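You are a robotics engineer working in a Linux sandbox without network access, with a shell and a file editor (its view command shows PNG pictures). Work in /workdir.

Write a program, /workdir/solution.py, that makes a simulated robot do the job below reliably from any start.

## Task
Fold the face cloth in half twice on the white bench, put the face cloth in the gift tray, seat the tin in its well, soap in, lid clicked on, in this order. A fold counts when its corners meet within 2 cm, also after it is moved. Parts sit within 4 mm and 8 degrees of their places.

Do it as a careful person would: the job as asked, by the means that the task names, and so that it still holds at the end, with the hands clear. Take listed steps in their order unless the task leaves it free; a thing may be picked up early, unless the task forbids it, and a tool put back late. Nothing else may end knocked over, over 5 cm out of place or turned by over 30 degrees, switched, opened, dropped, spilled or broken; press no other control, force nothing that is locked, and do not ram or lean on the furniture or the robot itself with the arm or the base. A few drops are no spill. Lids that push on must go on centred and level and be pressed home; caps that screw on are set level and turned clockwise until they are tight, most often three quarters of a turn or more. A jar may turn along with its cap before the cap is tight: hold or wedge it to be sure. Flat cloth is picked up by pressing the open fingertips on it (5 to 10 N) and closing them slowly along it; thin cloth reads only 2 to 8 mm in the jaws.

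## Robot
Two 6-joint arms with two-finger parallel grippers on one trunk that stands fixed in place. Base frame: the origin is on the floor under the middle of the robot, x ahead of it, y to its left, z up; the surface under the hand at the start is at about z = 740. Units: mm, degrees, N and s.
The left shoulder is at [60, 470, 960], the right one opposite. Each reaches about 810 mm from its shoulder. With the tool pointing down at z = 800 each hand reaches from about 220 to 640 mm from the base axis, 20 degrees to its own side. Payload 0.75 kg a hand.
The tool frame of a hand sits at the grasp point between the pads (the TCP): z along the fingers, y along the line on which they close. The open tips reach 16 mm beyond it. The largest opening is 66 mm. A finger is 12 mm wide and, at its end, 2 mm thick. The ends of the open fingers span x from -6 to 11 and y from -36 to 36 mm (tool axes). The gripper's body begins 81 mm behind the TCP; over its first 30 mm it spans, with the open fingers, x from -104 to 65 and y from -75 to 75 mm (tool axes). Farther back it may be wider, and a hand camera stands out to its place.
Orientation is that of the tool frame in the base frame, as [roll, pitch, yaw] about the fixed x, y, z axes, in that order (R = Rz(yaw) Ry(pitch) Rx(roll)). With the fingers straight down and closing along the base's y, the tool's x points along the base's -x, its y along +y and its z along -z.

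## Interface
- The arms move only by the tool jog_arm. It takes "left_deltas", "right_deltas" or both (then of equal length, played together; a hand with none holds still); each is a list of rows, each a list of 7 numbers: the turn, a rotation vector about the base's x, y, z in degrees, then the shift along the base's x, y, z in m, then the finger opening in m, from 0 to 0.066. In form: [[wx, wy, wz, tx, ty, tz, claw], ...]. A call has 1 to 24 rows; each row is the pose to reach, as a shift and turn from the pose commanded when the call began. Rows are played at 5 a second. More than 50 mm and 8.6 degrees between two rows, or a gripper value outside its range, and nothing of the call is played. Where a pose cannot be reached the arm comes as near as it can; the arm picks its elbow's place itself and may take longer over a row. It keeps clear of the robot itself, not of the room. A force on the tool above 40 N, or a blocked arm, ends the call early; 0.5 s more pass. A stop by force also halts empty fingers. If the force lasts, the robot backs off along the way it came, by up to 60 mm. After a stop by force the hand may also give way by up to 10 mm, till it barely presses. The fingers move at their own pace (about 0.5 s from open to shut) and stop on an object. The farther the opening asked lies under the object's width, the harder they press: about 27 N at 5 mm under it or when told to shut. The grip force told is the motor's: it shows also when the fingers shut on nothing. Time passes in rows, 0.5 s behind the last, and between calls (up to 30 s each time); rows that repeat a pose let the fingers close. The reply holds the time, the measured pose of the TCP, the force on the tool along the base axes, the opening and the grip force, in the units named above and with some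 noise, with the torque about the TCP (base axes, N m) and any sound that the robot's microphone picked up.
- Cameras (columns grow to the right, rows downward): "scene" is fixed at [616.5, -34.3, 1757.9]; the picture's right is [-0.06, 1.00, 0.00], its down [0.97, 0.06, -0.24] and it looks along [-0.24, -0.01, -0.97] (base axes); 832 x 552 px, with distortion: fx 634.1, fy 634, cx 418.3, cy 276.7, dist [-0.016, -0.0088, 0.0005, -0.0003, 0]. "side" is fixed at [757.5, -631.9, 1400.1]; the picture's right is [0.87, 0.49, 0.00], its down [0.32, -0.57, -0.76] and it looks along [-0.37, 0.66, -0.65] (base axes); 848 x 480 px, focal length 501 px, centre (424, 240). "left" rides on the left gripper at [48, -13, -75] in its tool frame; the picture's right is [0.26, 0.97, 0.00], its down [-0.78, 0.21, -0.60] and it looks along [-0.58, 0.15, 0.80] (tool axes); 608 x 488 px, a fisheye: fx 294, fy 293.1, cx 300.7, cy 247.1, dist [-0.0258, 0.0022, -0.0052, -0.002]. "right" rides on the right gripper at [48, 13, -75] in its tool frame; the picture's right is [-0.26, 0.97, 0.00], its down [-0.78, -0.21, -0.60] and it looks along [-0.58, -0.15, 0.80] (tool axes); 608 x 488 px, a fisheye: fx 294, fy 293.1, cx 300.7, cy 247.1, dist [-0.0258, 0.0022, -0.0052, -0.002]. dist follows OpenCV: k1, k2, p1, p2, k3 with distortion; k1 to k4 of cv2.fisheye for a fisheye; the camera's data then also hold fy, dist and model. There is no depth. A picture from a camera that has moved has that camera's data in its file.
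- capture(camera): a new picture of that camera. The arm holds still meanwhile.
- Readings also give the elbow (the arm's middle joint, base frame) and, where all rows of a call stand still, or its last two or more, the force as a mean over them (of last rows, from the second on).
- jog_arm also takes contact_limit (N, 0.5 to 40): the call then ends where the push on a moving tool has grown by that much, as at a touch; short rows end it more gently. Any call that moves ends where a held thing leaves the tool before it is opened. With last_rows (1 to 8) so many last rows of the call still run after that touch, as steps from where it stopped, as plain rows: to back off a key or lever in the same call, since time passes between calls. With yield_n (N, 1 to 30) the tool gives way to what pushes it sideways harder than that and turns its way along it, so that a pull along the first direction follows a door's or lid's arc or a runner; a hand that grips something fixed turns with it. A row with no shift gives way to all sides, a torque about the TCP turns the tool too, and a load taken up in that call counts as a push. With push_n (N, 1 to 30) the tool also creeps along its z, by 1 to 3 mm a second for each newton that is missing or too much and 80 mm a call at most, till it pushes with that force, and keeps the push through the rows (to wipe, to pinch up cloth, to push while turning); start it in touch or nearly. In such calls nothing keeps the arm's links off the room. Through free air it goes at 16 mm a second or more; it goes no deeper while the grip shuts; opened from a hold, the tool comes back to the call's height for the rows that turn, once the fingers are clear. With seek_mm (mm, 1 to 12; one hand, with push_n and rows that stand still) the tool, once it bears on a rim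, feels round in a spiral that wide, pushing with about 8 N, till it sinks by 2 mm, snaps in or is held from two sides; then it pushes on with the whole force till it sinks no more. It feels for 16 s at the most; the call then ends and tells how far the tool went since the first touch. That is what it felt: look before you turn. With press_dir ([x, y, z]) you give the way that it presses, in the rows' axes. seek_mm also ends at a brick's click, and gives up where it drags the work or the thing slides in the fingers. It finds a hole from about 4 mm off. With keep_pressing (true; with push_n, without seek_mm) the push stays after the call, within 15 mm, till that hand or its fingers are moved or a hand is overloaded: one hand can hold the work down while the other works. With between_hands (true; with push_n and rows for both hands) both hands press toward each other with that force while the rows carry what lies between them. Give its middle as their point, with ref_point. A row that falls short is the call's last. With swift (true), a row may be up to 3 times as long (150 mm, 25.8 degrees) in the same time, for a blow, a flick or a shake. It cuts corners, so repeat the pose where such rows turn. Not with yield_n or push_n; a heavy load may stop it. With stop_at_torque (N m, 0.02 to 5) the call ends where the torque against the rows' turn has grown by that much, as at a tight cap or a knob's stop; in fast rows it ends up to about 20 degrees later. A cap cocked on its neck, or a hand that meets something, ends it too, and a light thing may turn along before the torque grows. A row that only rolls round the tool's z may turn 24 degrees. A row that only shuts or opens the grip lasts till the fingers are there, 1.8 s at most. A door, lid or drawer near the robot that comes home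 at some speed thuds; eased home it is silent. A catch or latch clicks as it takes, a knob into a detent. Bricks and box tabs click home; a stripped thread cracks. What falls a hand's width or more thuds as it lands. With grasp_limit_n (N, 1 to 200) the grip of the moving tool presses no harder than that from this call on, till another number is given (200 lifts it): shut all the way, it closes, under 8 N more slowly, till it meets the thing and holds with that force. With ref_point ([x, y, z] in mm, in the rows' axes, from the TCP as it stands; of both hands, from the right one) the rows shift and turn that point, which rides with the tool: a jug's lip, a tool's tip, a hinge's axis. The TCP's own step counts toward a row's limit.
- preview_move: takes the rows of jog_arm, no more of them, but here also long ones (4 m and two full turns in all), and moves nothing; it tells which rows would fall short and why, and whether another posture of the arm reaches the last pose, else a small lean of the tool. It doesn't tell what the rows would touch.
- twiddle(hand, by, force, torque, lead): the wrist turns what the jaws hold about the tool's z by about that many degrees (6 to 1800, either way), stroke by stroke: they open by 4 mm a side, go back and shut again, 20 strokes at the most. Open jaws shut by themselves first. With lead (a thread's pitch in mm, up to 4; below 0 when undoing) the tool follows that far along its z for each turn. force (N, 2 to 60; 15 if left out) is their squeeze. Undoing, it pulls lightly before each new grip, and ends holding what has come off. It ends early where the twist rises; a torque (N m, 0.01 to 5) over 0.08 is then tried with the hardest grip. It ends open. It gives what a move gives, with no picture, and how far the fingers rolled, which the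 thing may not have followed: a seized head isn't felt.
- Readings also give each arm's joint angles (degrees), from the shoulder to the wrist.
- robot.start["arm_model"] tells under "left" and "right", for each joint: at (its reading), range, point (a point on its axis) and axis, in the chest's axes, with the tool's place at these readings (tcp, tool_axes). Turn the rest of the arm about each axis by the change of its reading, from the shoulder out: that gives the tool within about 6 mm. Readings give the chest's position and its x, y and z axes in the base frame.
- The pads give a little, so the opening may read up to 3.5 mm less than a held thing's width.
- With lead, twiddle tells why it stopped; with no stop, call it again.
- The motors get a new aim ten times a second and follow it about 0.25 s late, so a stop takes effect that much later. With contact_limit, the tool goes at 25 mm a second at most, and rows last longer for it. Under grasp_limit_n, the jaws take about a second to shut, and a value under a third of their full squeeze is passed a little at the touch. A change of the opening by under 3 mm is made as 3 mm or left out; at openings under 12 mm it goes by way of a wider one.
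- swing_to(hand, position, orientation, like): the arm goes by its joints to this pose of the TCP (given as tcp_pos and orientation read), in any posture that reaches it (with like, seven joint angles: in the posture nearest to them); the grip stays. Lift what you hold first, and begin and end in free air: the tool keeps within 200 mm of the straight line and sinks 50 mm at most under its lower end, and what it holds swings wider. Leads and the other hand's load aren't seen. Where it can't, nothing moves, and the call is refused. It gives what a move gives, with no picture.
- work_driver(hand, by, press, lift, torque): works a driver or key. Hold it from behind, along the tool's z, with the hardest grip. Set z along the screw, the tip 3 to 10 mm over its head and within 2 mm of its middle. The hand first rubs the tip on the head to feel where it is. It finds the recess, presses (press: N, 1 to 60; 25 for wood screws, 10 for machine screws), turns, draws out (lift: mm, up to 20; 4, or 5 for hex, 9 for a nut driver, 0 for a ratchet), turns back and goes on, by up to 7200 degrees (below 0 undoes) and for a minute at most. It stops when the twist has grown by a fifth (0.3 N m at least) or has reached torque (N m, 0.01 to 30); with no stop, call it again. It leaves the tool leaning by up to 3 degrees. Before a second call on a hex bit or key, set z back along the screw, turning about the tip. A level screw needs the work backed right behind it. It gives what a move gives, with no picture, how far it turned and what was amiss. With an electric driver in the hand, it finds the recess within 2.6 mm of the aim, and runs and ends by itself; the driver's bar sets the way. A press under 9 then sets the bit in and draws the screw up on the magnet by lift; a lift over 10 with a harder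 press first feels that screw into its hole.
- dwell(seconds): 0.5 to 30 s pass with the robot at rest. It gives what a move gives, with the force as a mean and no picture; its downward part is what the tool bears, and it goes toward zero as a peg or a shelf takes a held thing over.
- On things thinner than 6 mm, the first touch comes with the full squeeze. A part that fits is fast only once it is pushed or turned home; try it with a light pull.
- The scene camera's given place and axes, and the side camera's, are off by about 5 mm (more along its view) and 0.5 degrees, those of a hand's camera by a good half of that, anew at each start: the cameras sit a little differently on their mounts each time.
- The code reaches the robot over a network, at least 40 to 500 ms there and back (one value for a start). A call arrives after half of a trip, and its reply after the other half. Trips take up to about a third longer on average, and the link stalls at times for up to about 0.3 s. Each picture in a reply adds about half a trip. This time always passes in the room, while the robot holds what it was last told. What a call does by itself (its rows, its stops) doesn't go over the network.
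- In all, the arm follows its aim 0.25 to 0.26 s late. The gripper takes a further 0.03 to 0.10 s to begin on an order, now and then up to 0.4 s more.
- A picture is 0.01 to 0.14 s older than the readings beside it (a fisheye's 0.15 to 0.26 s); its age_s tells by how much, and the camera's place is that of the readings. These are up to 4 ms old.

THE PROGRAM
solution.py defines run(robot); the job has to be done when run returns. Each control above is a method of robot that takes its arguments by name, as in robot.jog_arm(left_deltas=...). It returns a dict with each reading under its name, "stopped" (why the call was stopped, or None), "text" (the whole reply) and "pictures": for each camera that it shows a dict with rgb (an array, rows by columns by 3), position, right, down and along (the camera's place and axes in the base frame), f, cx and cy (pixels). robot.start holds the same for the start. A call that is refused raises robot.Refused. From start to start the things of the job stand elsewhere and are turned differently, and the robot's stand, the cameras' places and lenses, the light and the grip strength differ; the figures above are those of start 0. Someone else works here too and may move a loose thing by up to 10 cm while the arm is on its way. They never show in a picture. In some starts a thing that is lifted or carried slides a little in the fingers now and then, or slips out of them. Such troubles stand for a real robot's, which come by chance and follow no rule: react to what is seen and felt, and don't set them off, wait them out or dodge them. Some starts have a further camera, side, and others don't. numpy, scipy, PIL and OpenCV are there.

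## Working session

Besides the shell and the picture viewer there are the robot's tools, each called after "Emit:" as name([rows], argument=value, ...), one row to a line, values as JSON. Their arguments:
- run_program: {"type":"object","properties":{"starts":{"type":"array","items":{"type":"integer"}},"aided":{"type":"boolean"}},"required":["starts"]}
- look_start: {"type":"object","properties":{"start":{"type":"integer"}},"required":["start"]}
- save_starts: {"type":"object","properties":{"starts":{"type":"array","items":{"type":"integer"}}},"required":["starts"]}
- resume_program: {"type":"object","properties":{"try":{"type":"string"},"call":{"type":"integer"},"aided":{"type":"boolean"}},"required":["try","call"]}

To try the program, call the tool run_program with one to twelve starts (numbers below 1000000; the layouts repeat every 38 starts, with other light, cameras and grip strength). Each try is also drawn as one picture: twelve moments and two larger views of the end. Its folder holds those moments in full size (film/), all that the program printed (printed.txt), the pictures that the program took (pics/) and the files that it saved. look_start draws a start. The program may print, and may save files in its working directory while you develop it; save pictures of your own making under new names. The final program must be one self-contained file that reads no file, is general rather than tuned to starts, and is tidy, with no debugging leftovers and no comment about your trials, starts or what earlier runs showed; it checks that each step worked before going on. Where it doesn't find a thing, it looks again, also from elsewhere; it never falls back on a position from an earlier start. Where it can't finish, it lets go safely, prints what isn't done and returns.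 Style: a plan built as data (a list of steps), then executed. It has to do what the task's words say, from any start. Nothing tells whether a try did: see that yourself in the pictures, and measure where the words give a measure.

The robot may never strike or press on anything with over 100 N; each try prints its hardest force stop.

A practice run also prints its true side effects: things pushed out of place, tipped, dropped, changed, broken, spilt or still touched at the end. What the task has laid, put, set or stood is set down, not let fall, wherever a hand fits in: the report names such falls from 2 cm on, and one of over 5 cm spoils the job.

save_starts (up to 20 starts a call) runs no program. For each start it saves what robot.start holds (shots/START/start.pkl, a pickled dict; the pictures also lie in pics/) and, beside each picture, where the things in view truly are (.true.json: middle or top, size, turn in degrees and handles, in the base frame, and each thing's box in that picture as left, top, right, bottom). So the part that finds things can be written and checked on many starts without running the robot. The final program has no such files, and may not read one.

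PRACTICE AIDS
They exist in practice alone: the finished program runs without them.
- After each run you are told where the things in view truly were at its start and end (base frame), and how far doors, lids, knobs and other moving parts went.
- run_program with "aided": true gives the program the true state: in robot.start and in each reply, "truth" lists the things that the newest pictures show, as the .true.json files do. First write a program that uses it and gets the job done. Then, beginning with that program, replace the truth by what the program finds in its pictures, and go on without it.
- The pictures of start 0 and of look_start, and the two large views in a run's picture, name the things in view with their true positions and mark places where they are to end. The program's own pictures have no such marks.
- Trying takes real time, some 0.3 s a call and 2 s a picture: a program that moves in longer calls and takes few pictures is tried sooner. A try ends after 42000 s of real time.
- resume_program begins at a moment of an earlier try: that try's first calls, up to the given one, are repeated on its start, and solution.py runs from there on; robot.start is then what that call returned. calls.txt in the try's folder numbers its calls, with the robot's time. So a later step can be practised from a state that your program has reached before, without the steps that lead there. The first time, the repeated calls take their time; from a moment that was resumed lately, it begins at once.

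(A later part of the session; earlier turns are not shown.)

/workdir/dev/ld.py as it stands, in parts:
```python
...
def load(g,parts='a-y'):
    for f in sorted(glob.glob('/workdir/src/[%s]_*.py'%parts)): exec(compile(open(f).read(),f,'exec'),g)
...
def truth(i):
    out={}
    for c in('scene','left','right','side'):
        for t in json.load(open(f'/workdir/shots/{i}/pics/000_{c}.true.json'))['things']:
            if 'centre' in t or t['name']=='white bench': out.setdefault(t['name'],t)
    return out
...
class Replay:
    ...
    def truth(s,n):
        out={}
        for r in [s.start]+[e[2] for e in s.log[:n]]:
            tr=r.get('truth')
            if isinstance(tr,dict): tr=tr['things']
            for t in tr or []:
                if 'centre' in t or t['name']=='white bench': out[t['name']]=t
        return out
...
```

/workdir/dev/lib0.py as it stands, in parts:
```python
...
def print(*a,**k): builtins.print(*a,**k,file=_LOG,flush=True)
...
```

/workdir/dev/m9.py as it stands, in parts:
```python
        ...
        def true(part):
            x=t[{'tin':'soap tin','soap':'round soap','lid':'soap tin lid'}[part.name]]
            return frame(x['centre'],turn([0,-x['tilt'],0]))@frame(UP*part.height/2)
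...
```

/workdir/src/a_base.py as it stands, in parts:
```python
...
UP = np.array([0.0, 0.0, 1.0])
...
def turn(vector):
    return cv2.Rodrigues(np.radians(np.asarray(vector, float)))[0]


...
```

```bash
cd /workdir; cat src/h_pack.py src/y_plan.py
```

```text
# ---------------------------------------------------------------- packing the tin

CARRY_HEIGHT = 46.0   # of a part's foot above the bench


def righting(pose):
    """The least turn that stands the pose's z axis upright."""
    return turn(unit(np.cross(pose[:3, 2], UP) + 1e-12) * tilt_of(pose))


def lean_of(pose):
    return 180 - tilt_of(pose)


def facing(pose):
    return azimuth_of(pose[:3, 1]) - 90


def hull_of(part, pose):
    ring = circle(part.radius + 1.5, 1.0, count=12).points
    return place(pose, np.vstack([ring, ring - UP * (part.height + 2)]))


def well_point(job, height):
    return level(place(job.tray, (WELL_X, 0, 0)), BENCH + height)


def well_azimuth(job):
    """The way the left hand faces at the well."""
    square = azimuth_of(job.tray[:3, 0]) + 90
    return square + np.clip(wrapped(job.rig.left.toward(well_point(job, 0)) - square), -45, 45)


def grasp_pose(part, pose, azimuth, lean):
    return frame(pose[:3, 3], righting(pose).T) @ tool_pose(-UP * part.depth, azimuth, lean, point=FINGERTIPS)


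def holding(held, top, azimuth):
    """The tool pose that has the held part upright with its top at this point."""
    rotation = righting(held)
    rotation = turn(UP * (azimuth - facing(rotation))) @ rotation
    return frame(top - rotation @ held[:3, 3], rotation)


def best_azimuth(job, part, pose, lean, obstacles):
    """The way to face a part that suits the arm's joints and leaves the fingers room."""
    arm = job.rig.left

    def merit(swing):
        grasp = grasp_pose(part, pose, arm.toward(pose[:3, 3]) + swing, lean)
        fingers = place(grasp, [(5, side * 37, z) for side in (-1, 1) for z in (16, 0)])
        room = np.linalg.norm(obstacles[:, None, :2] - fingers[:, :2], axis=2).min()
        return min(arm.margin([moved(grasp, UP * 90), grasp]), 18) + 2 * min(room, 14) - abs(swing) / 15

    return arm.toward(pose[:3, 3]) + max(range(-100, 101, 20), key=merit)


def likely_spots(job, part, scene):
    """Where the part may be: where it was let go, where the scene camera sees its like, and what a look along the bench shows."""
    if part.name in job.let_go_at:
        yield job.let_go_at.pop(part.name)
    for spot in spots(scene, part, Chart(BENCH + part.height + 3, 2.0), 5, 40):
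        yield spot
    for y in np.arange(-140, 281, 140) + job.tray[1, 3]:
        target = np.array([job.near_edge + 90, y, BENCH + part.height + 3])
        job.rig.follow({"left": [job.aim("left", target, 190)]}, step=44, opening=OPEN, hold=2)
        yield from spots(job.rig.look("left"), part, Chart.around(target, 170, 1.5), 2, 40)


def spot_part(job, part):
    """Finds a part from afar and makes sure of it from above. Returns its pose and the hand's azimuth and lean for it."""
    rig, arm = job.rig, job.rig.left
    job.park()
    scene = rig.look("scene")
    update_tray(job, scene)
    lean = 3 + arm.least_lean(lambda lean: [tool_pose(well_point(job, height), well_azimuth(job), lean, point=FINGERTIPS)
                                            for height in (15, 90)], 15)
    others = [spot for each in (SOAP, LID) if each is not part
              for spot in spots(scene, each, Chart(BENCH + each.height + 3, 2.0), 1)]
    walls = place(job.tray, np.vstack([edge.points for edge in tray_edges(UP)[5:]]))
    obstacles = np.vstack([walls] + [circle(LID.radius, 0).points + spot for spot in others])
    for spot in likely_spots(job, part, scene):
        note("spot", spot)
        if spot[0] < job.near_edge or any(np.linalg.norm((spot - other)[:2]) < 25 for other in others):
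            continue
        above = moved(grasp_pose(part, frame(spot), best_azimuth(job, part, frame(spot), lean, obstacles), lean), UP * 85)
        if arm.margin([above]) < -20:
            continue
        rig.follow({"left": [above]}, step=44, opening=OPEN, hold=2)
        fit = find_part(rig.look("left"), part, spot, 60)
        probe(job, "spot", (part.name, fit))
        if fit:
            return fit.pose, best_azimuth(job, part, fit.pose, lean, obstacles), lean
    raise Trouble("the %s was not found" % part.name)


def fetch(job, part):
    """Picks a part up with the lean that the hand needs at the well. Returns its pose in the tool frame."""
    rig, arm = job.rig, job.rig.left
    pose, azimuth, lean = spot_part(job, part)
    rig.follow({"left": [moved(grasp_pose(part, pose, azimuth, lean), UP * 65)]})
    for _ in range(3):
        rig.settle("left", moved(grasp_pose(part, pose, azimuth, lean), pose[:3, 2] * (part.depth + 9)), within=1.5, tries=3)
        fit = fit_part(rig.look("left"), part, pose, 0.7)
        probe(job, "hover", (part.name, fit))
        if fit.support < 0.5:
            raise Trouble("the %s has moved" % part.name)
        pose, before = fit.pose, pose
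        if np.linalg.norm(pose[:3, 3] - before[:3, 3]) < 2.5:
            break
    grasp = grasp_pose(part, pose, azimuth, lean)
    rig.follow({"left": [grasp]}, step=6, hold=1)
    rig.grip(["left"], 0, grasp_limit_n=part.squeeze)
    probe(job, "gripped", (part.name, Fit(pose, 1, 1)))
    if not holds(arm, part):
        raise Trouble("the %s was missed" % part.name)
    job.way_back = {"left": [moved(grasp, UP * CARRY_HEIGHT), grasp]}
    return inverse(arm.pose) @ pose


def holds(arm, part):
    return abs(arm.width + 1 - 2 * part.radius) < 5


def in_hand(job, view, part, held):
    """Where the part now sits in the fingers. The view is masked where the part covers it."""
    arm = job.rig.left
    for doubt in (0.6, 1.8):
        fit = fit_part(view, part, arm.pose @ held, doubt)
        probe(job, "held", (part.name, fit))
        if fit.support > 0.6 and holds(arm, part):
            view.hide(hull_of(part, fit.pose))
            return inverse(arm.pose) @ fit.pose
    raise Trouble("the %s has slipped" % part.name)


def sight_mouth(job, view, part):
    """The middle of the mouth that the part goes to, from a close view, or None if the tray is not where it was."""
    tray = fit_tray([view], job.tray, [4, 4, 1.5, 0.5, 0.5, 1.5], well_point(job, BLOCK_HEIGHT))
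    mouth = fit_shape([view], part.mouth_edges, tray.pose @ frame((WELL_X, 0, part.mouth)), [0.7, 0.7, 0.3, 0.01, 0.01, 0.01], (5, 3, 2))
    probe(job, "well", (tray, mouth))
    if tray.support < 0.6 or mouth.support < 0.5:
        return None
    job.tray = frame(level(tray.pose[:3, 3], BENCH), turn(UP * azimuth_of(tray.pose[:3, 0])))
    return mouth.pose[:3, 3]


def bring_to_well(job, part, held):
    """Carries the part round the cloth and centres it just above the mouth. Returns the hold and the mouth's middle."""
    rig, arm = job.rig, job.rig.left
    height = BENCH + CARRY_HEIGHT + part.height
    rig.follow({"left": [holding(held, level(place(arm.pose, held[:3, 3]), height), facing(arm.pose))]}, step=14)
    for attempt in range(3):
        beside = holding(held, level(place(job.tray, (WELL_X - 20, -TRAY_HALF[1] - 40, 0)), height), well_azimuth(job))
        if attempt:
            rig.follow({"left": [beside]}, step=26, hold=1)
            update_tray(job, rig.look("scene"))
        above = holding(held, well_point(job, max(part.mouth + 24, CARRY_HEIGHT) + part.height), well_azimuth(job))
        if not arm.reaches(above, -6):
            raise Trouble("the well is out of reach with this hold")
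        rig.follow({"left": [beside, above]}, step=26, hold=2)
        view = rig.look("left")
        held = in_hand(job, view, part, held)
        mouth = sight_mouth(job, view, part)
        for _ in range(3):
            if mouth is None:
                break
            rig.settle("left", holding(held, mouth + UP * (part.height + 5), well_azimuth(job)), within=0.9)
            view = rig.look("left")
            held = in_hand(job, view, part, held)
            tray = fit_shape([view], tray_edges, job.tray, [2, 2, 1.5, 0.5, 0.5, 0.5], (8, 5, 3, 2), mouth)
            foot = arm.pose @ held @ frame(-UP * part.height)
            note("miss", foot[:3, 3] - mouth, tilt_of(foot), "tray", tray.support, place(tray.pose, (WELL_X, 0, part.mouth)) - mouth)
            if tray.support < 0.55 or np.linalg.norm(place(tray.pose, (WELL_X, 0, part.mouth)) - mouth) > 3.5:
                rig.follow({"left": [above]}, step=14)
                break
            if np.hypot(*(foot[:2, 3] - mouth[:2])) < 1.3 and tilt_of(foot) < 2.5:
                return held, mouth
    raise Trouble("the %s could not be centred" % part.name)


def lower(job, held, part, point):
    """Takes the held part's foot straight down to a point, and returns by how much it stays above that."""
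    rig, arm = job.rig, job.rig.left
    rig.follow({"left": [holding(held, point + UP * part.height, facing(arm.pose))]}, step=3, hold=2)
    return place(arm.pose @ held, -UP * part.height)[2] - point[2]


def let_go(job, part, held):
    rig, arm = job.rig, job.rig.left
    job.way_back, job.let_go_at[part.name] = {}, place(arm.pose, held[:3, 3])
    rig.grip(["left"], min(2 * part.radius + 7, OPEN), 3)
    probe(job, "opened", (part.name, None))
    rig.follow({"left": [moved(arm.pose, UP * 22)]}, step=7)


def press(job, force, rows):
    """Pushes down with the shut left hand. Its wrist gives outward under load, so the push is aimed inward."""
    arm = job.rig.left
    slant = np.radians(75 - np.linalg.norm((arm.tips - arm.shoulder)[:2]) / 15)
    direction = -UP * np.cos(slant) - heading(arm.toward(arm.tips)) * np.sin(slant)
    job.rig.grip(["left"], 0, rows, push_n=float(max(force * np.cos(slant), 1)), press_dir=direction.tolist())


def view_well(job):
    """A close view of the well, and the pose that the top of the seated tin has in it."""
    rig = job.rig
    for _ in range(3):
        rig.follow({"left": [reaching(rig.left, well_point(job, 80), well_azimuth(job), 20)]}, opening=OPEN, hold=2)
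        view = rig.look("left")
        tray = fit_tray([view], job.tray, [4, 4, 1.5, 0.5, 0.5, 1.5], well_point(job, BLOCK_HEIGHT))
        if tray.support > 0.55:
            return view, tray.pose @ frame((WELL_X, 0, TIN_TOP))
        job.park()
        update_tray(job, rig.look("scene"))
    raise Trouble("the well was not found")


def rim_in_place(view, seat):
    rim = fit_shape([view], rim_edges, seat, [1, 1, 2, 2, 2, 0.01], (6, 4, 3, 2))
    note("rim", rim.support, rim.pose[:3, 3] - seat[:3, 3], tilt_of(rim.pose))
    return rim.support > 0.6 and np.linalg.norm(rim.pose[:3, 3] - seat[:3, 3]) < 3.5 and tilt_of(rim.pose) < 5


def lid_on_tin(job):
    """The lid's pose, and how far its top is from where it is when clicked on. None where it does not lie on the tin."""
    view, seat = view_well(job)
    fit = find_part(view, LID, place(seat, UP * LID_RISE), 20)
    probe(job, "seated", ("lid", fit))
    if fit is None or np.linalg.norm(fit.pose[:3, 3] - seat[:3, 3]) > 16:
        return None
    note("lid", fit.pose[:3, 3] - place(seat, UP * LID_RISE), tilt_of(fit.pose))
    return fit.pose, fit.pose[:3, 3] - place(seat, UP * LID_RISE)


def seat_tin(job):
    held = fetch(job, TIN)
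    for _ in range(4):
        held, mouth = bring_to_well(job, TIN, held)
        short = lower(job, held, TIN, mouth - UP * (BLOCK_HEIGHT - TRAY_FLOOR + 1))
        note("short", short)
        if short > 4.5:
            job.rig.grip(["left"], 0, 6, push_n=8, press_dir=[0, 0, -1], seek_mm=4)
        if place(job.rig.left.pose @ held, -UP * TIN.height)[2] < mouth[2] - 6:
            return let_go(job, TIN, held)
    raise Trouble("the tin does not go into its well")


def tin_is_seated(job):
    return rim_in_place(*view_well(job))


def add_soap(job):
    """Sinks the soap into the tin until the fingertips are just above the rim, and lets it go."""
    arm, held = job.rig.left, fetch(job, SOAP)
    for _ in range(4):
        held, mouth = bring_to_well(job, SOAP, held)
        depth = arm.tips[2] - place(arm.pose @ held, -UP * SOAP.height)[2] - 3.5
        short = lower(job, held, SOAP, mouth - UP * depth)
        note("short", short, depth)
        if short < depth - 5:
            return let_go(job, SOAP, held)
    raise Trouble("the soap does not go into the tin")


def soap_is_in(job):
    view, seat = view_well(job)
    found = spots(view, SOAP, Chart.around(seat[:3, 3], 60, 1.0), 1)
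    return rim_in_place(view, seat) and any(np.linalg.norm(spot - seat[:3, 3]) < 8 for spot in found)


def set_lid(job):
    held, job.rig.sounds = fetch(job, LID), ""
    for _ in range(5):
        held, mouth = bring_to_well(job, LID, held)
        short = lower(job, held, LID, mouth - UP * 5)
        note("short", short)
        if short < 2.5:
            return let_go(job, LID, held)
    raise Trouble("the lid does not go over the rim")


def lid_is_set(job):
    return lid_on_tin(job) is not None


def click_lid(job):
    """Presses on the middle of the lid, harder and harder until it snaps. A lid that lies askew is only nudged level."""
    rig, arm = job.rig, job.rig.left
    found = lid_on_tin(job)
    if found is None:
        raise Trouble("the lid is not on the tin")
    lid = found[0]
    touch = reaching(arm, lid[:3, 3] + UP * 5, well_azimuth(job), 12)
    rig.grip(["left"], 0, grasp_limit_n=200)
    rig.settle("left", touch, within=1.5)
    rig.follow({"left": [moved(touch, -UP * 6)]}, step=2)
    for force in (19, 26, 32) if tilt_of(lid) < 5 else (8,):
        press(job, force, 12)
        note("press", force, rig.sounds)
        if "snap" in rig.sounds:
            break
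    press(job, 1, 8)
    rig.follow({"left": [moved(arm.pose, UP * 25)]}, step=7)


def lid_has_clicked(job):
    found = lid_on_tin(job)
    return found is not None and "snap" in job.rig.sounds and tilt_of(found[0]) < 5 and np.linalg.norm(found[1]) < 3.5


# ---------------------------------------------------------------- the plan

Step = namedtuple("Step", "name action check tries")

PLAN = [
    Step("get to know the left arm", calibrate_left, None, 4),
    Step("get to know the right arm", calibrate_right, None, 4),
    Step("fold the cloth once", fold_away, cloth_is_halved, 1),
    Step("fold the cloth a second time", fold_across, cloth_is_quartered, 1),
    Step("lay the cloth in the tray", carry_cloth, cloth_is_in_tray, 1),
    Step("seat the tin in its well", seat_tin, tin_is_seated, 5),
    Step("put the soap in the tin", add_soap, soap_is_in, 5),
    Step("set the lid on the tin", set_lid, lid_is_set, 5),
    Step("click the lid on", click_lid, lid_has_clicked, 4),
]


def carry_out(job, step):
    """Tries a step until its check is passed, and tells whether it was."""
    for _ in range(step.tries):
        try:
            step.action(job)
            if step.check is None or step.check(job):
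                return True
            print("%s: the result is not right" % step.name)
        except Trouble as trouble:
            print("%s: %s" % (step.name, trouble))
            job.let_go_safely()
    return False


def run(robot):
    job, to_do = Job(robot), list(PLAN)
    while to_do and carry_out(job, to_do[0]):
        to_do.pop(0)
    job.let_go_safely()
    print("Not done: %s." % "; ".join(step.name for step in to_do) if to_do else "All done.")
```

```bash
cd /workdir; cat dev/x10.py; cat dev/t55.py; python3 dev/t55.py 026
```

```text
def probe(job,tag,data=None):
    rig=job.rig
    for c in {'pinch3':['left','right'],'over3':['left'],'down3':['left'],'carried':['left']}.get(tag,[]): rig.look(c)
    c=tcorners(); tips={h:a.tips for h,a in rig.arms.items()}
    SPY.extra.setdefault('probe',[]).append((tag,len(SPY.log),c,tips,{h:a.width for h,a in rig.arms.items()},data,SPY.truth['face cloth']['top_z'],dict(P)))
    note('##',tag,c.round().tolist(),tips,data)
    if tag in('fold2','end'): print('=%d'%np.linalg.norm(c[:,None,:2]-c[:,:2],axis=2).max(),end=' ')
def push(job,hand,force,rows):
    arm=job.rig.arms[hand]
    slant=np.radians(np.clip(75-np.linalg.norm((arm.tips-arm.shoulder)[:2])/15,0,45))
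    d=-UP*np.cos(slant)-heading(arm.toward(arm.tips))*np.sin(slant)
    return job.rig.jog({hand:rows},push_n=float(max(force*np.cos(slant),1)),press_dir=d.tolist(),grasp_limit_n=200)
def squeeze(job,home):
    rig,arm=job.rig,job.rig.right
    outline=job.survey_cloth(10.0); corners=corners_of(outline); probe(job,'fold2',corners)
    az=azimuth_of(corners[3]-corners[1]); D=heading(az); c=tcorners()
    tip=level(c.mean(0),BENCH); point=tip-D*P['d']; goal=level(home,BENCH)-D*P['d']; L=100
    st=[point,point+UP*50-D*10,point+UP*200-D*15]+[goal-D*b+UP*h for b,h in((110,200),(100,140),(65,92),(28,50),(8,20),(0,4))]
    lean=arm.least_lean(lambda l:[tool_pose(p,az,l,0,FINGERTIPS) for p in st])
    grip,*path=[reaching(arm,p,az,lean) for p in st]
    rig.follow({'right':[moved(grip,UP*90)],'left':[job.aim('left',level(home,BENCH+45)-D*30,250,0,34)]},opening=66)
    rig.settle('right',moved(grip,UP*30),within=1.2,tries=3)
    rig.follow({'right':[moved(grip,UP*P['z'])]},step=5,hold=1)
    for _ in range(4):
        h=arm.pose[2,3]; push(job,'right',P['push'],[[0.]*6+[.066]]*3)
        if h-arm.pose[2,3]<1.5: break
    probe(job,'touch3',az)
    push(job,'right',P['push'],[[0.]*3+[*map(float,-D*P['fwd']*min((1-k)/.6,1)/1000),k*.066] for k in(1,.92,.84,.76,.68,.6,.52,.44,.36,.2,0)])
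    probe(job,'pinch3',az)
    rig.follow({'right':path[:2]},step=15,hold=1); probe(job,'over3')
    rig.follow({'right':path[2:]},step=15,hold=1); probe(job,'down3',az)
    w=arm.width; push(job,'right',3,[[0.]*6+[float(w+(66-w)*k)/1000] for k in(.1,.25,.4,.55,.7,.85,.999,.999)])
    rig.follow({'right':[moved(arm.pose,UP*30+D*P['away']),moved(arm.pose,UP*130)]},step=15); probe(job,'carried')
VARIANTS=[dict(d=25),dict(d=34,push=7,z=4),dict(d=43,push=10,z=4),dict(d=24,fwd=10)]
STARTS=[0,2,9,12,5,13,15,26,31,33,21,17]
def experiment(job):
    k=STARTS.index(layout()); P.update(push=3,fwd=0,z=1,away=0); base=dict(P)
    prepare(job); fold_away(job); fold_across(job); job.survey_cloth(); home=tcorners().mean(0)+[15,-25,0]
    for cycle in range(3):
        v=(k+cycle*(1+k//4))%4; P.update(base); P.update(VARIANTS[v],variant=v)
        squeeze(job,home)
    job.park(); job.rig.look('scene'); probe(job,'end')
from ld import *
load(globals())
I=lambda a:' '.join('%3d'%round(x) for x in np.ravel(a))
rows=[]; hand='left'
for run in sorted(glob.glob('runs/%s_*'%sys.argv[1])):
  R=Replay(run[5:]); pr=R.d['extra'].get('probe',[])
  idx=[i for i,p in enumerate(pr) if p[0]=='fold2']+[len(pr)]
  for cyc,(i,j) in enumerate(zip(idx,idx[1:])):
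    g={p[0]:p for p in pr[i:j]}
    if 'carried' not in g: continue
    rot=turn(UP*g['touch3'][5]); a=g['fold2'][2]@rot
    if np.ptp(a[:,:2],axis=0).max()>45: continue
    b=g['carried'][2]@turn(UP*g['carried'][5]); d=(b-b[2])-(a-a[2]); tp=g['touch3'][3][hand]@rot; tq=g['pinch3'][3][hand]@rot; fl=740+5*(cyc>0)
    sp=lambda t:np.linalg.norm(g[t][2][:,None,:2]-g[t][2][:,:2],axis=2).max()
    rows.append((cyc,'%2s'%run.split('start')[1],I(g['touch3'][7]['chosen']),I((g['hover3'][5][0]@rot-a.mean(0))[:2]),I((a[3]-tp)[:2]),I((a.mean(0)-tp)[:2]),'%4.1f %4.1f'%(tp[2]-fl,tq[2]-fl),I((tq-tp)[:2]),'%4.1f %4.1f'%tuple(g[t][4][hand] for t in('pinch3','down3')),I(d[3,:2]),I(d[0,:2]),I(d[1,:2]),I(g['carried'][2][[3,0,1,2],2]-745),I([sp('fold2'),sp('carried')])))
print('cyc st|skew lean roll|seen-mean|c3-tip|mean-tip|z touch,pinch|drift|w|d c3|d c0|d c1 (rel c2; along diag, left)|z 3012|spread')
for r in sorted(rows): print(*r,sep='|')
cyc st|skew lean roll|seen-mean|c3-tip|mean-tip|z touch,pinch|drift|w|d c3|d c0|d c1 (rel c2; along diag, left)|z 3012|spread
0| 0|  0   0   0|  3   1| 24   2| 25   1| 5.6  3.8| -2  -2|10.9  9.9| -9   9| -4   3| -6  10|  3  21  27  25| 13  20
0| 1| 10  18  -3|  1   5| 32  -7| 31  -8| 7.0  3.7| -2  -1|11.9  9.7| -5 -11|  0  10| -3   7|  3  15  24  18| 14  23
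0| 2| 10   0   0|  1   4| 24  -8| 27  -7| 6.4  6.4|  0  -2|10.3  8.8|-59 -36| -2  -2|  1   8|  3   3  13  14| 10  82
0| 5|  0   0   0|  6   2| 22  -6| 23  -1| 5.0  4.6|  0  -2|10.0  9.0| -2   9|  1   2| -1   7|  5  15  21  34| 10  15
0| 7|  0   4   0|  9   9| 19  -9| 23  -6| 5.6  0.4|  2   2| 9.0  7.5| -9  21| -2   9| -3   5|  3  12  23  20| 16  25
0| 8|  5   6  -3|  3   2| 25  -5| 27  -2| 6.4  3.8| -1   0| 9.9  8.4|-85 -57| -5   1| -2  10|  4   6  22  19|  9 114
0| 9|  0  20   0|  5  -2| 27   1| 27   5| 6.2  5.7|  0  -2| 8.8  7.7|  0  13| -1  -2|  1   2|  7  18  25  42| 11  16
0|14|  5   0  -3| -2 -14| 28  16| 31  17|14.6 13.1|  1  -2|11.3 10.1|-113 -94| -8 -13| -4  -2|  3   3  10  22| 14 149
0|17| 20  30   0|  7   5| 27 -22| 27 -15| 4.7  4.9|  1  -1| 8.4  7.2|  1   5|  7  12|  7  16|  3  10  17  34| 17  27
0|21|  0   0   0|  3   2| 24   1| 27   3| 6.3  6.0|  0  -1| 8.7  7.3|-102 -58| -2  -7| -2   1|  3  15  24  37| 11 124
0|31|  0   0   0|  8   2| 17  -6| 18   1| 4.5  4.5|  0  -3| 7.6  6.8| -6  14|  4   6| -4   1| -2   4  10  37| 17  14
0|37| 15  26  -3|  7   4| 23 -12| 23 -12| 3.9  2.1| -1   2| 8.5  6.4|  0  23|  1  13|  6   2|  3  17  32  35| 15  30
1| 0| 15  24   0|  7  -3| 22   1| 26  -4| 2.5  2.4| -3   0| 9.4  9.4| -6   4|  0   3| -1   0|  3  18  24  24| 20  22
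1| 1| 20   0   0| 11   0| 18 -21| 18 -10| 4.2  3.4|  3  -3| 7.7  7.1|-20  58|  0  -6|  0  -6|  3   6  23  13| 23  60
1| 5|  0  30   0|  2  -1| 30   3| 33   3| 3.6  3.5| -2  -2|11.0 11.0| -7  -3| -4   0| -3   0| 10  21  24  40| 14  14
1| 7|  0  30   0|  8  -6| 19  18| 28   9| 3.7  3.6| -2   0| 8.0  7.8| -1  20|  1  -8| -1  -3|  3   3   3  12| 25  44
1| 9| 20   0   0|  8  -1| 18  -4| 18 -10| 1.9  1.6| -4   0| 6.9  6.7| -6   5| -3   9| -5   6|  9  23  30  41| 15  20
1|17|  0   0   0| 14   3|  8 -15| 10  -4| 1.5  1.3|  0  -4| 7.2  6.9| -2  11|  3  -5|  1   0|  3  12  20  33| 27  28
1|31|  0  30   0| 14   0| 15   2| 20   0|-1.7 -0.8| -4   0| 6.8  6.8| -6 -10|  0  -3| -2   4|  3   3   5  34| 14  20
1|37| 15  24   0| 11   4| 17   1| 20 -13| 3.6  3.6| -2  -1| 6.2  4.9| -1  -4| -3   6|  1  -6|  3  12  22  21| 30  26
```

```bash
cd /workdir; cat dev/t50.py; python3 dev/t50.py 025; cat dev/ld.py; cat dev/m11.py
```

```text
from ld import *
load(globals())
I=lambda a:' '.join('%3d'%round(x) for x in np.ravel(a))
rows=[]; hand=sys.argv[2] if len(sys.argv)>2 else 'right'
for run in sorted(glob.glob('runs/%s_*'%sys.argv[1])):
  R=Replay(run[5:]); pr=R.d['extra'].get('probe',[])
  idx=[i for i,p in enumerate(pr) if p[0]=='fold2']
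  for cyc,i in enumerate(idx):
    g={p[0]:p for p in pr[i:i+6]}
    if 'carried' not in g: continue
    rot=turn(UP*g['touch3'][5]); a=g['fold2'][2]@rot
    if np.ptp(a[:,:2],axis=0).max()>45: continue
    def rel(t): b=g[t][2]@rot; return (b-b[2])-(a-a[2])
    d=rel('carried'); tp=g['touch3'][3][hand]@rot; tq=g['pinch3'][3][hand]@rot
    sp=lambda t:np.linalg.norm(g[t][2][:,None,:2]-g[t][2][:,:2],axis=2).max()
    rows.append((g['fold2'][7]['variant'],cyc,'%2s'%run.split('start')[1],I((a[3]-tp)[:2]),I((a.mean(0)-tp)[:2]),I([tp[2]-740,tq[2]-740]),I((tq-tp)[:2]),'%4.1f %4.1f'%tuple(g[t][4][hand] for t in('pinch3','down3')),I(d[3,:2]),I(d[0,:2]),I(d[1,:2]),I(g['carried'][2][[3,0,1,2],2]-740),I([sp('fold2'),sp('carried')])))
print('v cyc st|c3-tip|mean-tip|z touch,pinch|drift|w|d c3|d c0|d c1 (rel c2; along diag, left)|z 3012|spread')
for r in sorted(rows): print(*r,sep='|')
v cyc st|c3-tip|mean-tip|z touch,pinch|drift|w|d c3|d c0|d c1 (rel c2; along diag, left)|z 3012|spread
0|0| 0| 23   1| 23  -1|  1   0|  0   0|45.5  7.8|  0  -5|  1 -14|  1  -4|  3  20  22  30| 12  11
0|0| 5| 19  -1| 22   0|  3   1|  0  15| 9.0  8.5| -9  -1| -3  -6| -5  -1|  3  17  20  33| 12  13
0|0|31| 23  -6| 25  -1| -2  -2| -2 -10| 8.6  8.3| -9   0| -4  -2| -6  -2|  3   7  10  23| 13  13
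0|1|12| 23   1| 27   0|  1   1| -1  -4|39.1  9.1| -1   4|  1   4|  1   4|  7  23  27  32| 13  17
0|1|15| 17   0| 27   0|  4   5|  3   4| 8.4  8.3| -4   0|  0  -1| -1  -1|  3  20  27  29| 16  19
0|1|33| 18  -4| 26  -1|  0   0| -1  -1| 9.2  9.0| -6  -8| -4  -4| -5  -2|  3  11  19  31| 19  22
0|2| 5| 10   8| 23  -1|  2   1|  0  12|10.8 10.5| -3   2| -2  -1| -1   1|  3  18  25  34| 22  25
1|0| 2| 29  -4| 32  -1|  3   3| -3   1|10.1  9.9| -7  -4| -4   1| -4   6|  3   7   9  18| 11  21
1|0|13| 26  -5| 32  -1|  4   4| -3   7|12.2 11.4| -9 -15| -1 -17|-10  10|  3  18   6  17| 17  38
1|0|33| 29  -3| 31  -2|  4   4| -3   6|11.3 11.1|-11   3| -4   7| -4   8|  3   7  11  18| 13  19
1|1| 0| 36   1| 36  -1|  0   0| -1  -6|34.3  9.9| -2   5|  2   7| -4   7|  3  14  14  25| 11  13
1|1|26| 27  -6| 34   0|  6   5| -2   9|12.7 12.4| -2 -11|  0  -6| -2  -7| 10  14  10  26| 15  24
1|2|12| 32   2| 37   0|  1   1| -2  -7|13.3 12.5| -1  15|  1   9|  2   6|  3  18  24  22| 17  28
1|2|13| 27  -8| 35   0|  0   0| -1 -15|11.2 10.5| -3  -2| -4   1|  1   1|  9  30   3  29| 25  28
1|2|17| 27  10| 36  -2|  2   3| -2   0|13.2 12.6| -5  -7| -4  -2| -2  -1|  5  14  20  18| 28  24
2|0| 9| 39  -4| 42   0|  8   8|  0   1|13.8 13.4|-112 -33|  1  -4|  0  -1|  2   9  13  21| 14 128
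2|0|15| 32   0| 38  -1| 12  12| -1   0|14.8 13.2| -6   1| -3   4| -1   1|  3  13  19  22| 12  16
2|0|21| 35  -4| 40  -1|  6   6| -1   5|13.4 13.0|-116 -43| -3   2| -3  -3|  3   9  18  27| 16 135
2|1| 2| 34 -10| 40  -1|  6   5| -2   3|14.5 14.3| -4   3| -1   2|  1   5|  3   8  11  20| 21  25
2|1| 5| 35   0| 43   0|  4   1| -4  -1|15.2 14.5| -6  11|  0  -1|  1   2|  7  16  20  32| 13  22
2|1|17| 31   7| 38   2|  8   6| -3  -6|14.4 14.1| -3  13|  2   9|  2   8| 12  20  27  20| 15  28
2|2| 0| 42   2| 43  -1|  6   5| -2  -7|15.1 14.6| -7 -16| -3 -10| -1  -3| 10  29  35  46| 13  17
2|2|15| 30   0| 42  -1|  4   4| -3   1|11.1 10.6| -5 -10| -3   3| -3   4|  7  26  33  40| 19  28
2|2|31| 30  -7| 41  -1|  3   2| -1   8|15.5 15.1| -6   0| -2   6| -3  10| 14  21  17  33| 20  28
3|0|12| 25  -2| 25   0|  5   4| -8   6| 8.7  8.7| -7   7| -3   3| -5   1|  3  18  26  34| 14  13
3|0|17| 22  -3| 24  -1|  2   2| -5   1| 8.1  7.8| -8  11| -3   1| -4   3|  3  11  17  25|  9  15
3|0|26| 23  -2| 24   0|  4   2| -9   5| 8.9  8.4|-12 -12| -7 -10| -5  -6|  3   4   6  18| 12  15
3|1|13| 15 -14| 23   0|  0   0| -9  -2| 9.4  9.2| -5   2| -4   1| -8 -24| 10  26   3  29| 38  25
3|1|31| 20  -4| 27   0| -3  -3| -6   0| 8.6  8.6| -9  -8| -4 -10| -3  -5|  3   7   8  22| 13  20
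3|2| 2| 12  -8| 21   0|  2   2| -9   3| 8.8  8.6| -8   0| -5  -1| -6  -4|  4  11  12  28| 25  23
3|2|26| 18 -13| 26  -1| -1   0| -6   0| 8.9  8.9| -3   0| -2   1| -1   1| 18  22  18  31| 24  25
3|2|33| 16  -9| 26  -1|  0   0| -6   0| 9.0  8.8| -4   5| -2   3|  0   0|  3   9  15  27| 22  21
import glob,pickle,json,sys,time
import numpy as np
np.set_printoptions(precision=2,suppress=True,linewidth=200)
def load(g,parts='a-y'):
    for f in sorted(glob.glob('/workdir/src/[%s]_*.py'%parts)): exec(compile(open(f).read(),f,'exec'),g)
def start(i): return pickle.load(open(f'/workdir/shots/{i}/start.pkl','rb'))
def truth(i):
    out={}
    for c in('scene','left','right','side'):
        for t in json.load(open(f'/workdir/shots/{i}/pics/000_{c}.true.json'))['things']:
            if 'centre' in t or t['name']=='white bench': out.setdefault(t['name'],t)
    return out
def grid(ims,cols,w,name='a'):
    import cv2
    ims=[cv2.resize(np.ascontiguousarray(i),(w,int(i.shape[0]*w/i.shape[1])),interpolation=cv2.INTER_AREA if w<i.shape[1] else cv2.INTER_CUBIC) for i in ims]; rows=[]
    for k in range(0,len(ims),cols):
        r=ims[k:k+cols]; h=max(i.shape[0] for i in r)
        rows.append(np.hstack([np.pad(i,((0,h-i.shape[0]),(0,0),(0,0))) for i in r]+[np.zeros((h,w,3),np.uint8)]*(cols-len(r))))
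    cv2.imwrite(f'/workdir/dev/img/{name}.png',np.vstack(rows)[:,:,::-1])
def draw(v,sets,scale=1,crop=None,mask=True):
    import cv2
    im=v.rgb.copy()
    if mask: im[v.clear==0]=im[v.clear==0]*0.6+[70,0,70]
    im=cv2.resize(im.astype(np.uint8),None,fx=scale,fy=scale,interpolation=cv2.INTER_CUBIC)
    for P,col in sets:
        for p in v.project(P).reshape(-1,3-1): cv2.circle(im,(int(round((p[0]+.5)*scale-.5)),int(round((p[1]+.5)*scale-.5))),1,col,-1)
    if crop is not None:
        c=v.project(crop[0])*scale; r=crop[1]*scale; im=np.pad(im,((r,r),(r,r),(0,0))); im=im[int(c[1]):int(c[1])+2*r,int(c[0]):int(c[0])+2*r]
    return im
class Replay:
    class Refused(Exception): pass
    def __init__(s,run):
        import cv2,re
        s.dir='/workdir/runs/'+run; s.d=pickle.load(open(s.dir+'/log.pkl','rb')); s.log=s.d['log']; s.n=0
        s.start=s.d.get('start') or start(int(re.search(r'start(\d+)',run).group(1)))
        for c,p in s.start['pictures'].items():
            if 'rgb' not in p: p['rgb']=s.rgb(0,c)
    def rgb(s,n,c):
        import cv2
        fs=[f for f in sorted(glob.glob(s.dir+'/pics/*.png')) if '/000_' not in f]
        f=fs[s.captures().index(n)] if n else f'{s.dir}/pics/000_{c}.png'; assert c in f.split('/')[-1]
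        return cv2.imread(f)[:,:,::-1].copy()
    def reply(s,n):
        r=dict(s.log[n-1][2]); r['pictures']={c:{**p,'rgb':s.rgb(n,c)} for c,p in r.get('pictures',{}).items()}; return r
    def __getattr__(s,name):
        def call(**k):
            s.n+=1; assert s.log[s.n-1][0]==name,(s.n,name,s.log[s.n-1][0]); return s.reply(s.n)
        return call
    def truth(s,n):
        out={}
        for r in [s.start]+[e[2] for e in s.log[:n]]:
            tr=r.get('truth')
            if isinstance(tr,dict): tr=tr['things']
            for t in tr or []:
                if 'centre' in t or t['name']=='white bench': out[t['name']]=t
        return out
    def captures(s,cam=None): return [i+1 for i,e in enumerate(s.log) if e[0]=='capture' and cam in (None,e[1]['camera'])]
    def view(s,G,n):
        """calibrated view of call n, and the rig at that time"""
        rig=G['Rig'](s); rig.fixed=s.d['fixed']
        for h,a in rig.arms.items(): a.offsets,a.shift,a.mount=s.d['cal'][h]
        for e in s.log[:n][::-1]:
            if 'time' in e[2]:
                for a in rig.arms.values(): a.read(e[2])
                break
        s.n=n-1; return rig.look(s.log[n-1][1]['camera']),rig
def scatter(x,y,c=None,title='',w=300,h=240,lines=False):
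    import cv2
    im=np.full((h,w,3),255,np.uint8); x,y=np.asarray(x,float),np.asarray(y,float)
    lo=np.array([x.min(),y.min()]); hi=np.array([x.max(),y.max()]); sp=np.maximum(hi-lo,1e-6)
    f=lambda a,b:(int(10+(a-lo[0])/sp[0]*(w-20)),int(h-22-(b-lo[1])/sp[1]*(h-44)))
    cv2.line(im,f(lo[0],0),f(hi[0],0),(200,200,200)); cv2.line(im,f(0,lo[1]),f(0,hi[1]),(200,200,200))
    for i in range(len(x)):
        u=0 if c is None else float(np.clip(c[i],-1,1)); cv2.circle(im,f(x[i],y[i]),2,(int(120+135*u),int(120-120*abs(u)),int(120-135*u)) if abs(u)<.88 else ((255,0,0) if u>0 else (0,0,255)),-1)
    cv2.putText(im,'%s y %.2f..%.2f'%(title,lo[1],hi[1]),(4,13),0,.42,(0,0,0)); cv2.putText(im,'x %.2f..%.2f'%(lo[0],hi[0]),(4,h-5),0,.42,(0,0,0)); cv2.rectangle(im,(0,0),(w-1,h-1),(0,0,0)); return im
import sys,json,traceback; sys.path.insert(0,'/workdir/dev'); from mock import *
import os; os.chdir('/tmp')
G={}; exec(open('/workdir/solution.py').read(),G); globals().update({k:v for k,v in G.items() if k[0]!='_'})
G['probe']=G['note']=lambda *a,**k:None
def rect(c,w,h,az=0):
    P=[c+heading(az)*a*w/2+heading(az+90)*b*h/2 for a,b in((-1,1),(-1,-1),(1,-1),(1,1),(-1,1))]
    return np.vstack([np.linspace(p,q,int(np.linalg.norm(q-p)),endpoint=False) for p,q in zip(P,P[1:])])
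for n in map(int,sys.argv[1:]) if sys.argv[1:] else range(38):
    m=Mock(G,n); job=Job(m)
    try:
        job.park(); job.scene=job.rig.look('scene'); job.tray=find_tray(job.scene,[15,15,8,.5,.5,5]).pose; job.tray=frame(level(job.tray[:3,3],740),turn(UP*azimuth_of(job.tray[:3,0])))
        T=json.load(open('/workdir/shots/%d/pics/000_scene.true.json'%n))['things']
        pts=np.vstack([np.array(t['centre'])-[0,28,0] for t in T if 'centre' in t and t['name'] in('soap tin','soap tin lid','round soap')]+[np.array(t['centre'])-[0,135,0] for t in T if 'centre' in t and t['name']=='tin board']+[place(job.tray,(151,-111,0))])
        G['clutter']=lambda v:np.repeat(pts,5,0)
        C=np.array([t for t in T if t['name']=='face cloth'][0]['own_corners'],float); o0=rect(C.mean(0),303,303,(azimuth_of(C[1]-C[0])+45)%90-45)
        s=folding_site(job.scene,o0); far,ll=s[:2,3]
        o1=rect(np.array([far-76,ll-151,743]),152,302); o2=rect(np.array([far-72,ll-86,743]),152,152); o3=rect(place(job.tray,(COMPARTMENT_X,0,10)),152,152,azimuth_of(job.tray[:3,0])+90)
        G['cloth_end']=lambda *a:0; ch=None
        for f,o,o_ in((fold_away,o0,o1),(fold_across,o1,o1),(carry_cloth,o2,o2))+(((lambda j:carry_cloth(j,True),o3,o3),) if 'again' in carry_cloth.__code__.co_varnames else ()):
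            G['cloth_outline']=lambda v,h=3:o_; job.survey_cloth=lambda h=3,o=o:(job.park(),o)[1]; f(job); ch=ch or G.get('P',{}).pop('chosen',None)
        print('%d:%d,%d'%(n,far,ll),ch if ch and any(ch) else '',m.worst[:1] or '',end=' ')
    except Exception: print('\n',n,[l.strip()[17:60] for l in traceback.format_exc().split("\n") if "line" in l][1:4],traceback.format_exc().split('\n')[-2])
```

```bash
cd /workdir; cat dev/mock.py | head -60; time python3 dev/m11.py 2>&1 | tail -20
```

```text
"""Kinematic stand-in: follows commands exactly; pictures are those of the start."""
import pickle, numpy as np, copy
class Refused(Exception): pass
class Mock:
    Refused=Refused
    def __init__(s,G,n):
        s.G=G; s.start=pickle.load(open('/workdir/shots/%d/start.pkl'%n,'rb')); s.arms={h:G['Arm'](h,s.start) for h in G['HANDS']}
        s.state=dict(s.start); s.time=0; s.worst=[]; s.calls=0
    def jog_arm(s,**k):
        G=s.G; s.calls+=1
        for h,a in s.arms.items():
            rows=k.get(h+'_deltas')
            if rows is None: continue
            assert 1<=len(rows)<=24
            p0=a.forward(a.joints)[0]; last=p0
            for r in rows:
                p=G['nudged'](p0,np.r_[np.array(r[3:6])*1000,r[:3]]); g=G['step_between'](last,p); last=p
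                if np.linalg.norm(g[:3])>50 or np.linalg.norm(g[3:])>8.6 or not 0<=r[6]<=0.066: raise Refused('row too long')
                a.joints=a.backward(p,a.joints); e=np.linalg.norm(G['step_between'](a.forward(a.joints)[0],p))
                out=np.maximum(a.limits[:,0]-a.joints,a.joints-a.limits[:,1])
                if e>1 or out.max()>-2 or abs(a.joints[4])<14: s.worst.append((s.calls,h,round(e),int(out.argmax()),round(out.max()),round(a.joints[4]),p[:3,3].round().tolist()))
            p=a.forward(a.joints)[0]; R=p[:3,:3]; q=np.zeros(7); q[a.moving]=a.joints
            s.state.update({h+'_joint angles':q,h+'_tcp_pos':p[:3,3],h+'_grip_width':max(rows[-1][6]*1000,5),h+'_force':[0,0,10.],
              h+'_orientation':np.degrees([np.arctan2(R[2,1],R[2,2]),-np.arcsin(R[2,0]),np.arctan2(R[1,0],R[0,0])])})
            n=len(rows)
        s.time+=n/5+.5; return {**s.state,'time':s.time,'stopped':None,'pictures':{},'text':''}
    def capture(s,camera):
        G=s.G; pic=dict(s.start['pictures'][camera])
        if camera in s.arms:
            a=s.arms[camera]; p=a.forward(a.joints)[0]@a.stated_mount; pic.update(position=p[:3,3],right=p[:3,0],down=p[:3,1],along=p[:3,2])
        return {'pictures':{camera:pic},'stopped':None}
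0:436,54   1:425,-14  [(45, 'left', 0, 1, -2, 70, [408.0, -45.0, 764.0])] 2:442,70   3:442,54   4:444,70   5:492,70   6:448,34   7:454,10   8:454,2  [(45, 'left', 0, 1, -2, 70, [435.0, -27.0, 760.0])] 9:425,70   10:450,34   11:444,38   12:434,70   13:425,70   14:492,86   15:440,22   16:444,54   17:425,-10   18:506,70   19:444,26   20:440,62   21:442,70   22:452,70   23:448,42   24:446,58   25:442,38   26:440,70   27:440,38   28:454,70   29:446,22   30:425,70   31:425,70   32:454,70   33:434,70   34:436,38   35:496,62   36:452,42   37:458,-30  [(45, 'left', 0, 1, -2, 63, [436.0, -53.0, 764.0])] 
real	1m13.041s
user	1m10.336s
sys	0m2.823s
```

```bash
cd /workdir; ls runs/026_start5; cat runs/026_start5/printed.txt; python3 - <<'E'
import json
T=json.load(open('/workdir/shots/17/pics/000_scene.true.json'))['things']
for t in T: print({k:v for k,v in t.items() if k not in('box',)})
E
```

```text
calls.txt
film
film.png
log.pkl
out.txt
pics
printed.txt
solution.py
f10 c14 put the soap in the tin: the soap has slipped
f13 c14 {'name': 'face cloth', 'centre': [486.0, -248.0, 743.0], 'corners': [[281.0, -165.0, 743.0], [399.0, -442.0, 743.0], [681.0, -328.0, 743.0], [562.0, -51.0, 743.0]], 'top_z': 745.0, 'own_corners': [[281.0, -165.0, 743.0], [399.0, -442.0, 743.0], [681.0, -328.0, 743.0], [562.0, -51.0, 743.0]], 'lies_open': 1.0}
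{'name': 'white bench', 'top': [630.0, 140.0, 740.0], 'size': [1250.0, 790.0], 'yaw': -90.0}
{'name': 'gift tray', 'top': [530.0, 193.0, 745.0], 'size': [215.0, 210.0], 'yaw': -90.0}
{'name': 'gift tray', 'centre': [530.0, 156.0, 754.0], 'size': [302.0, 222.0, 28.0], 'yaw': -90.0, 'tilt': 0, 'foot_top_z': [740.0, 768.0]}
{'name': 'soap tin', 'centre': [291.0, 289.0, 760.0], 'size': [52.0, 52.0, 28.0], 'yaw': -168.0, 'tilt': 0, 'foot_top_z': [746.0, 774.0]}
{'name': 'round soap', 'centre': [316.0, 155.0, 758.0], 'size': [44.0, 44.0, 24.0], 'yaw': 90.0, 'tilt': 0, 'foot_top_z': [746.0, 770.0]}
{'name': 'soap tin lid', 'centre': [300.0, 79.0, 752.0], 'size': [58.0, 56.0, 13.0], 'yaw': -33.0, 'tilt': 0, 'foot_top_z': [746.0, 759.0]}
{'name': 'tin board', 'centre': [316.0, 155.0, 743.0], 'size': [270.0, 85.0, 6.0], 'yaw': -90.0, 'tilt': 0, 'foot_top_z': [740.0, 746.0]}
{'name': 'folded yellow t-shirt', 'centre': [454.0, 506.0, 775.0], 'size': [286.0, 372.0, 20.0], 'yaw': -89.0, 'tilt': 0, 'foot_top_z': [766.0, 785.0]}
{'name': 'folded yellow t-shirt', 'centre': [471.0, 511.0, 755.0], 'size': [286.0, 372.0, 20.0], 'yaw': -91.0, 'tilt': 0, 'foot_top_z': [742.0, 768.0]}
{'name': 'shirt board', 'centre': [460.0, 510.0, 743.0], 'size': [300.0, 370.0, 6.0], 'yaw': -90.0, 'tilt': 0, 'foot_top_z': [740.0, 746.0]}
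```

```bash
cd /workdir/dev; cat > t57.py <<'E'
from ld import *
load(globals())
R=Replay('026_start5'); print(R.truth(len(R.log))['face cloth'])
for run in sorted(glob.glob('/workdir/runs/026_*'))+sorted(glob.glob('/workdir/runs/025_*')):
    R=Replay(run.split('/')[-1]); pr=R.d['extra']['probe']
    p=[p for p in pr if p[0]=='fold2'][0]; a=p[2]@turn(UP*45); t=R.truth(p[1])['face cloth']
    print(run[-11:],'c3,c0,c1 rel c2 (diag,left)',(a-a[2])[[3,0,1],:2].round().ravel(),'z',(p[2][[3,0,1,2],2]-740).round(),t['top_z'],t['lies_open'], 'mean',p[2].mean(0)[:2].round())
E
cd /workdir; python3 dev/t57.py
```

```text
{'name': 'face cloth', 'centre': [615.0, 330.0, 765.0], 'corners': [[542.0, 401.0, 766.0], [545.0, 271.0, 748.0], [682.0, 257.0, 754.0], [669.0, 408.0, 754.0]], 'top_z': 793.0, 'own_corners': [[542.0, 401.0, 766.0], [538.0, 395.0, 769.0], [549.0, 402.0, 785.0], [552.0, 395.0, 755.0]], 'lies_open': 0.23}
/026_start0 c3,c0,c1 rel c2 (diag,left) [ 5.  8.  9.  8.  8. 11.] z [ 3.  9. 15. 22.] 775.0 0.27 mean [434.  33.]
/026_start1 c3,c0,c1 rel c2 (diag,left) [ 6. 10.  7. 11.  6. 12.] z [ 3.  9. 15. 22.] 776.0 0.28 mean [427. -38.]
026_start14 c3,c0,c1 rel c2 (diag,left) [-3.  7.  2. 13.  3. 11.] z [ 3.  8. 14. 21.] 771.0 0.28 mean [508.  79.]
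026_start17 c3,c0,c1 rel c2 (diag,left) [ 10. -11.  17.   0.  13.  -4.] z [ 3.  9. 15. 25.] 777.0 0.27 mean [453. -38.]
/026_start2 c3,c0,c1 rel c2 (diag,left) [1. 2. 7. 6. 6. 8.] z [ 3.  9. 14. 22.] 773.0 0.28 mean [447.  52.]
026_start21 c3,c0,c1 rel c2 (diag,left) [ 4. -1. 11.  4. 11.  4.] z [ 3.  9. 15. 24.] 774.0 0.27 mean [466.  51.]
026_start31 c3,c0,c1 rel c2 (diag,left) [ 6. -8.  9. -4.  7.  8.] z [ 3.  9. 14. 24.] 773.0 0.28 mean [423.  56.]
026_start37 c3,c0,c1 rel c2 (diag,left) [ 6.  6. 12.  5.  6. 13.] z [ 3.  9. 15. 22.] 778.0 0.27 mean [452. -41.]
/026_start5 c3,c0,c1 rel c2 (diag,left) [ 5. -2.  7.  6.  7.  7.] z [ 3.  8. 14. 23.] 776.0 0.28 mean [480.  64.]
/026_start7 c3,c0,c1 rel c2 (diag,left) [-3.  0.  0.  0.  5. 13.] z [ 3.  9. 12. 22.] 774.0 0.28 mean [441.   8.]
/026_start8 c3,c0,c1 rel c2 (diag,left) [1. 1. 6. 5. 4. 8.] z [ 3.  8. 14. 22.] 775.0 0.28 mean [446.   2.]
/026_start9 c3,c0,c1 rel c2 (diag,left) [ 4.  1.  7.  8.  6. 10.] z [ 3.  8. 15. 22.] 774.0 0.27 mean [439.  51.]
/025_start0 c3,c0,c1 rel c2 (diag,left) [4. 8. 6. 9. 8. 9.] z [ 3.  9. 15. 22.] 774.0 0.27 mean [437.  -1.]
025_start12 c3,c0,c1 rel c2 (diag,left) [ 4.  3.  6.  5.  6. 13.] z [ 3.  9. 14. 22.] 776.0 0.28 mean [443.   5.]
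025_start13 c3,c0,c1 rel c2 (diag,left) [-7. -1. -6.  2.  6. 10.] z [ 3.  8. 12. 22.] 773.0 0.28 mean [443.   6.]
025_start15 c3,c0,c1 rel c2 (diag,left) [-6.  7.  1.  8.  4. 11.] z [ 3.  8. 14. 23.] 776.0 0.28 mean [448.  -2.]
025_start17 c3,c0,c1 rel c2 (diag,left) [1. 2. 6. 6. 5. 6.] z [ 3.  9. 15. 22.] 774.0 0.27 mean [444. -44.]
/025_start2 c3,c0,c1 rel c2 (diag,left) [-1.  0.  3.  6.  5.  9.] z [ 3.  9. 15. 22.] 773.0 0.27 mean [451.   3.]
025_start21 c3,c0,c1 rel c2 (diag,left) [-4. -2.  0.  0. 10.  6.] z [ 3.  8. 13. 23.] 773.0 0.27 mean [466.  16.]
025_start26 c3,c0,c1 rel c2 (diag,left) [ 4.  2. 11.  5.  6.  8.] z [ 3.  9. 15. 23.] 776.0 0.28 mean [456.   2.]
025_start31 c3,c0,c1 rel c2 (diag,left) [ 1. -2.  2.  4.  6. 10.] z [ 3.  8. 13. 24.] 773.0 0.28 mean [437.   4.]
025_start33 c3,c0,c1 rel c2 (diag,left) [ 2.  5.  5.  8.  7. 11.] z [ 3.  9. 14. 21.] 774.0 0.28 mean [458.  -0.]
/025_start5 c3,c0,c1 rel c2 (diag,left) [-1.  5.  4.  9.  7. 10.] z [ 3.  8. 14. 22.] 772.0 0.27 mean [502.   3.]
/025_start9 c3,c0,c1 rel c2 (diag,left) [-1. -1.  1.  1.  8. 10.] z [ 3.  8. 13. 22.] 772.0 0.27 mean [447.   9.]
```

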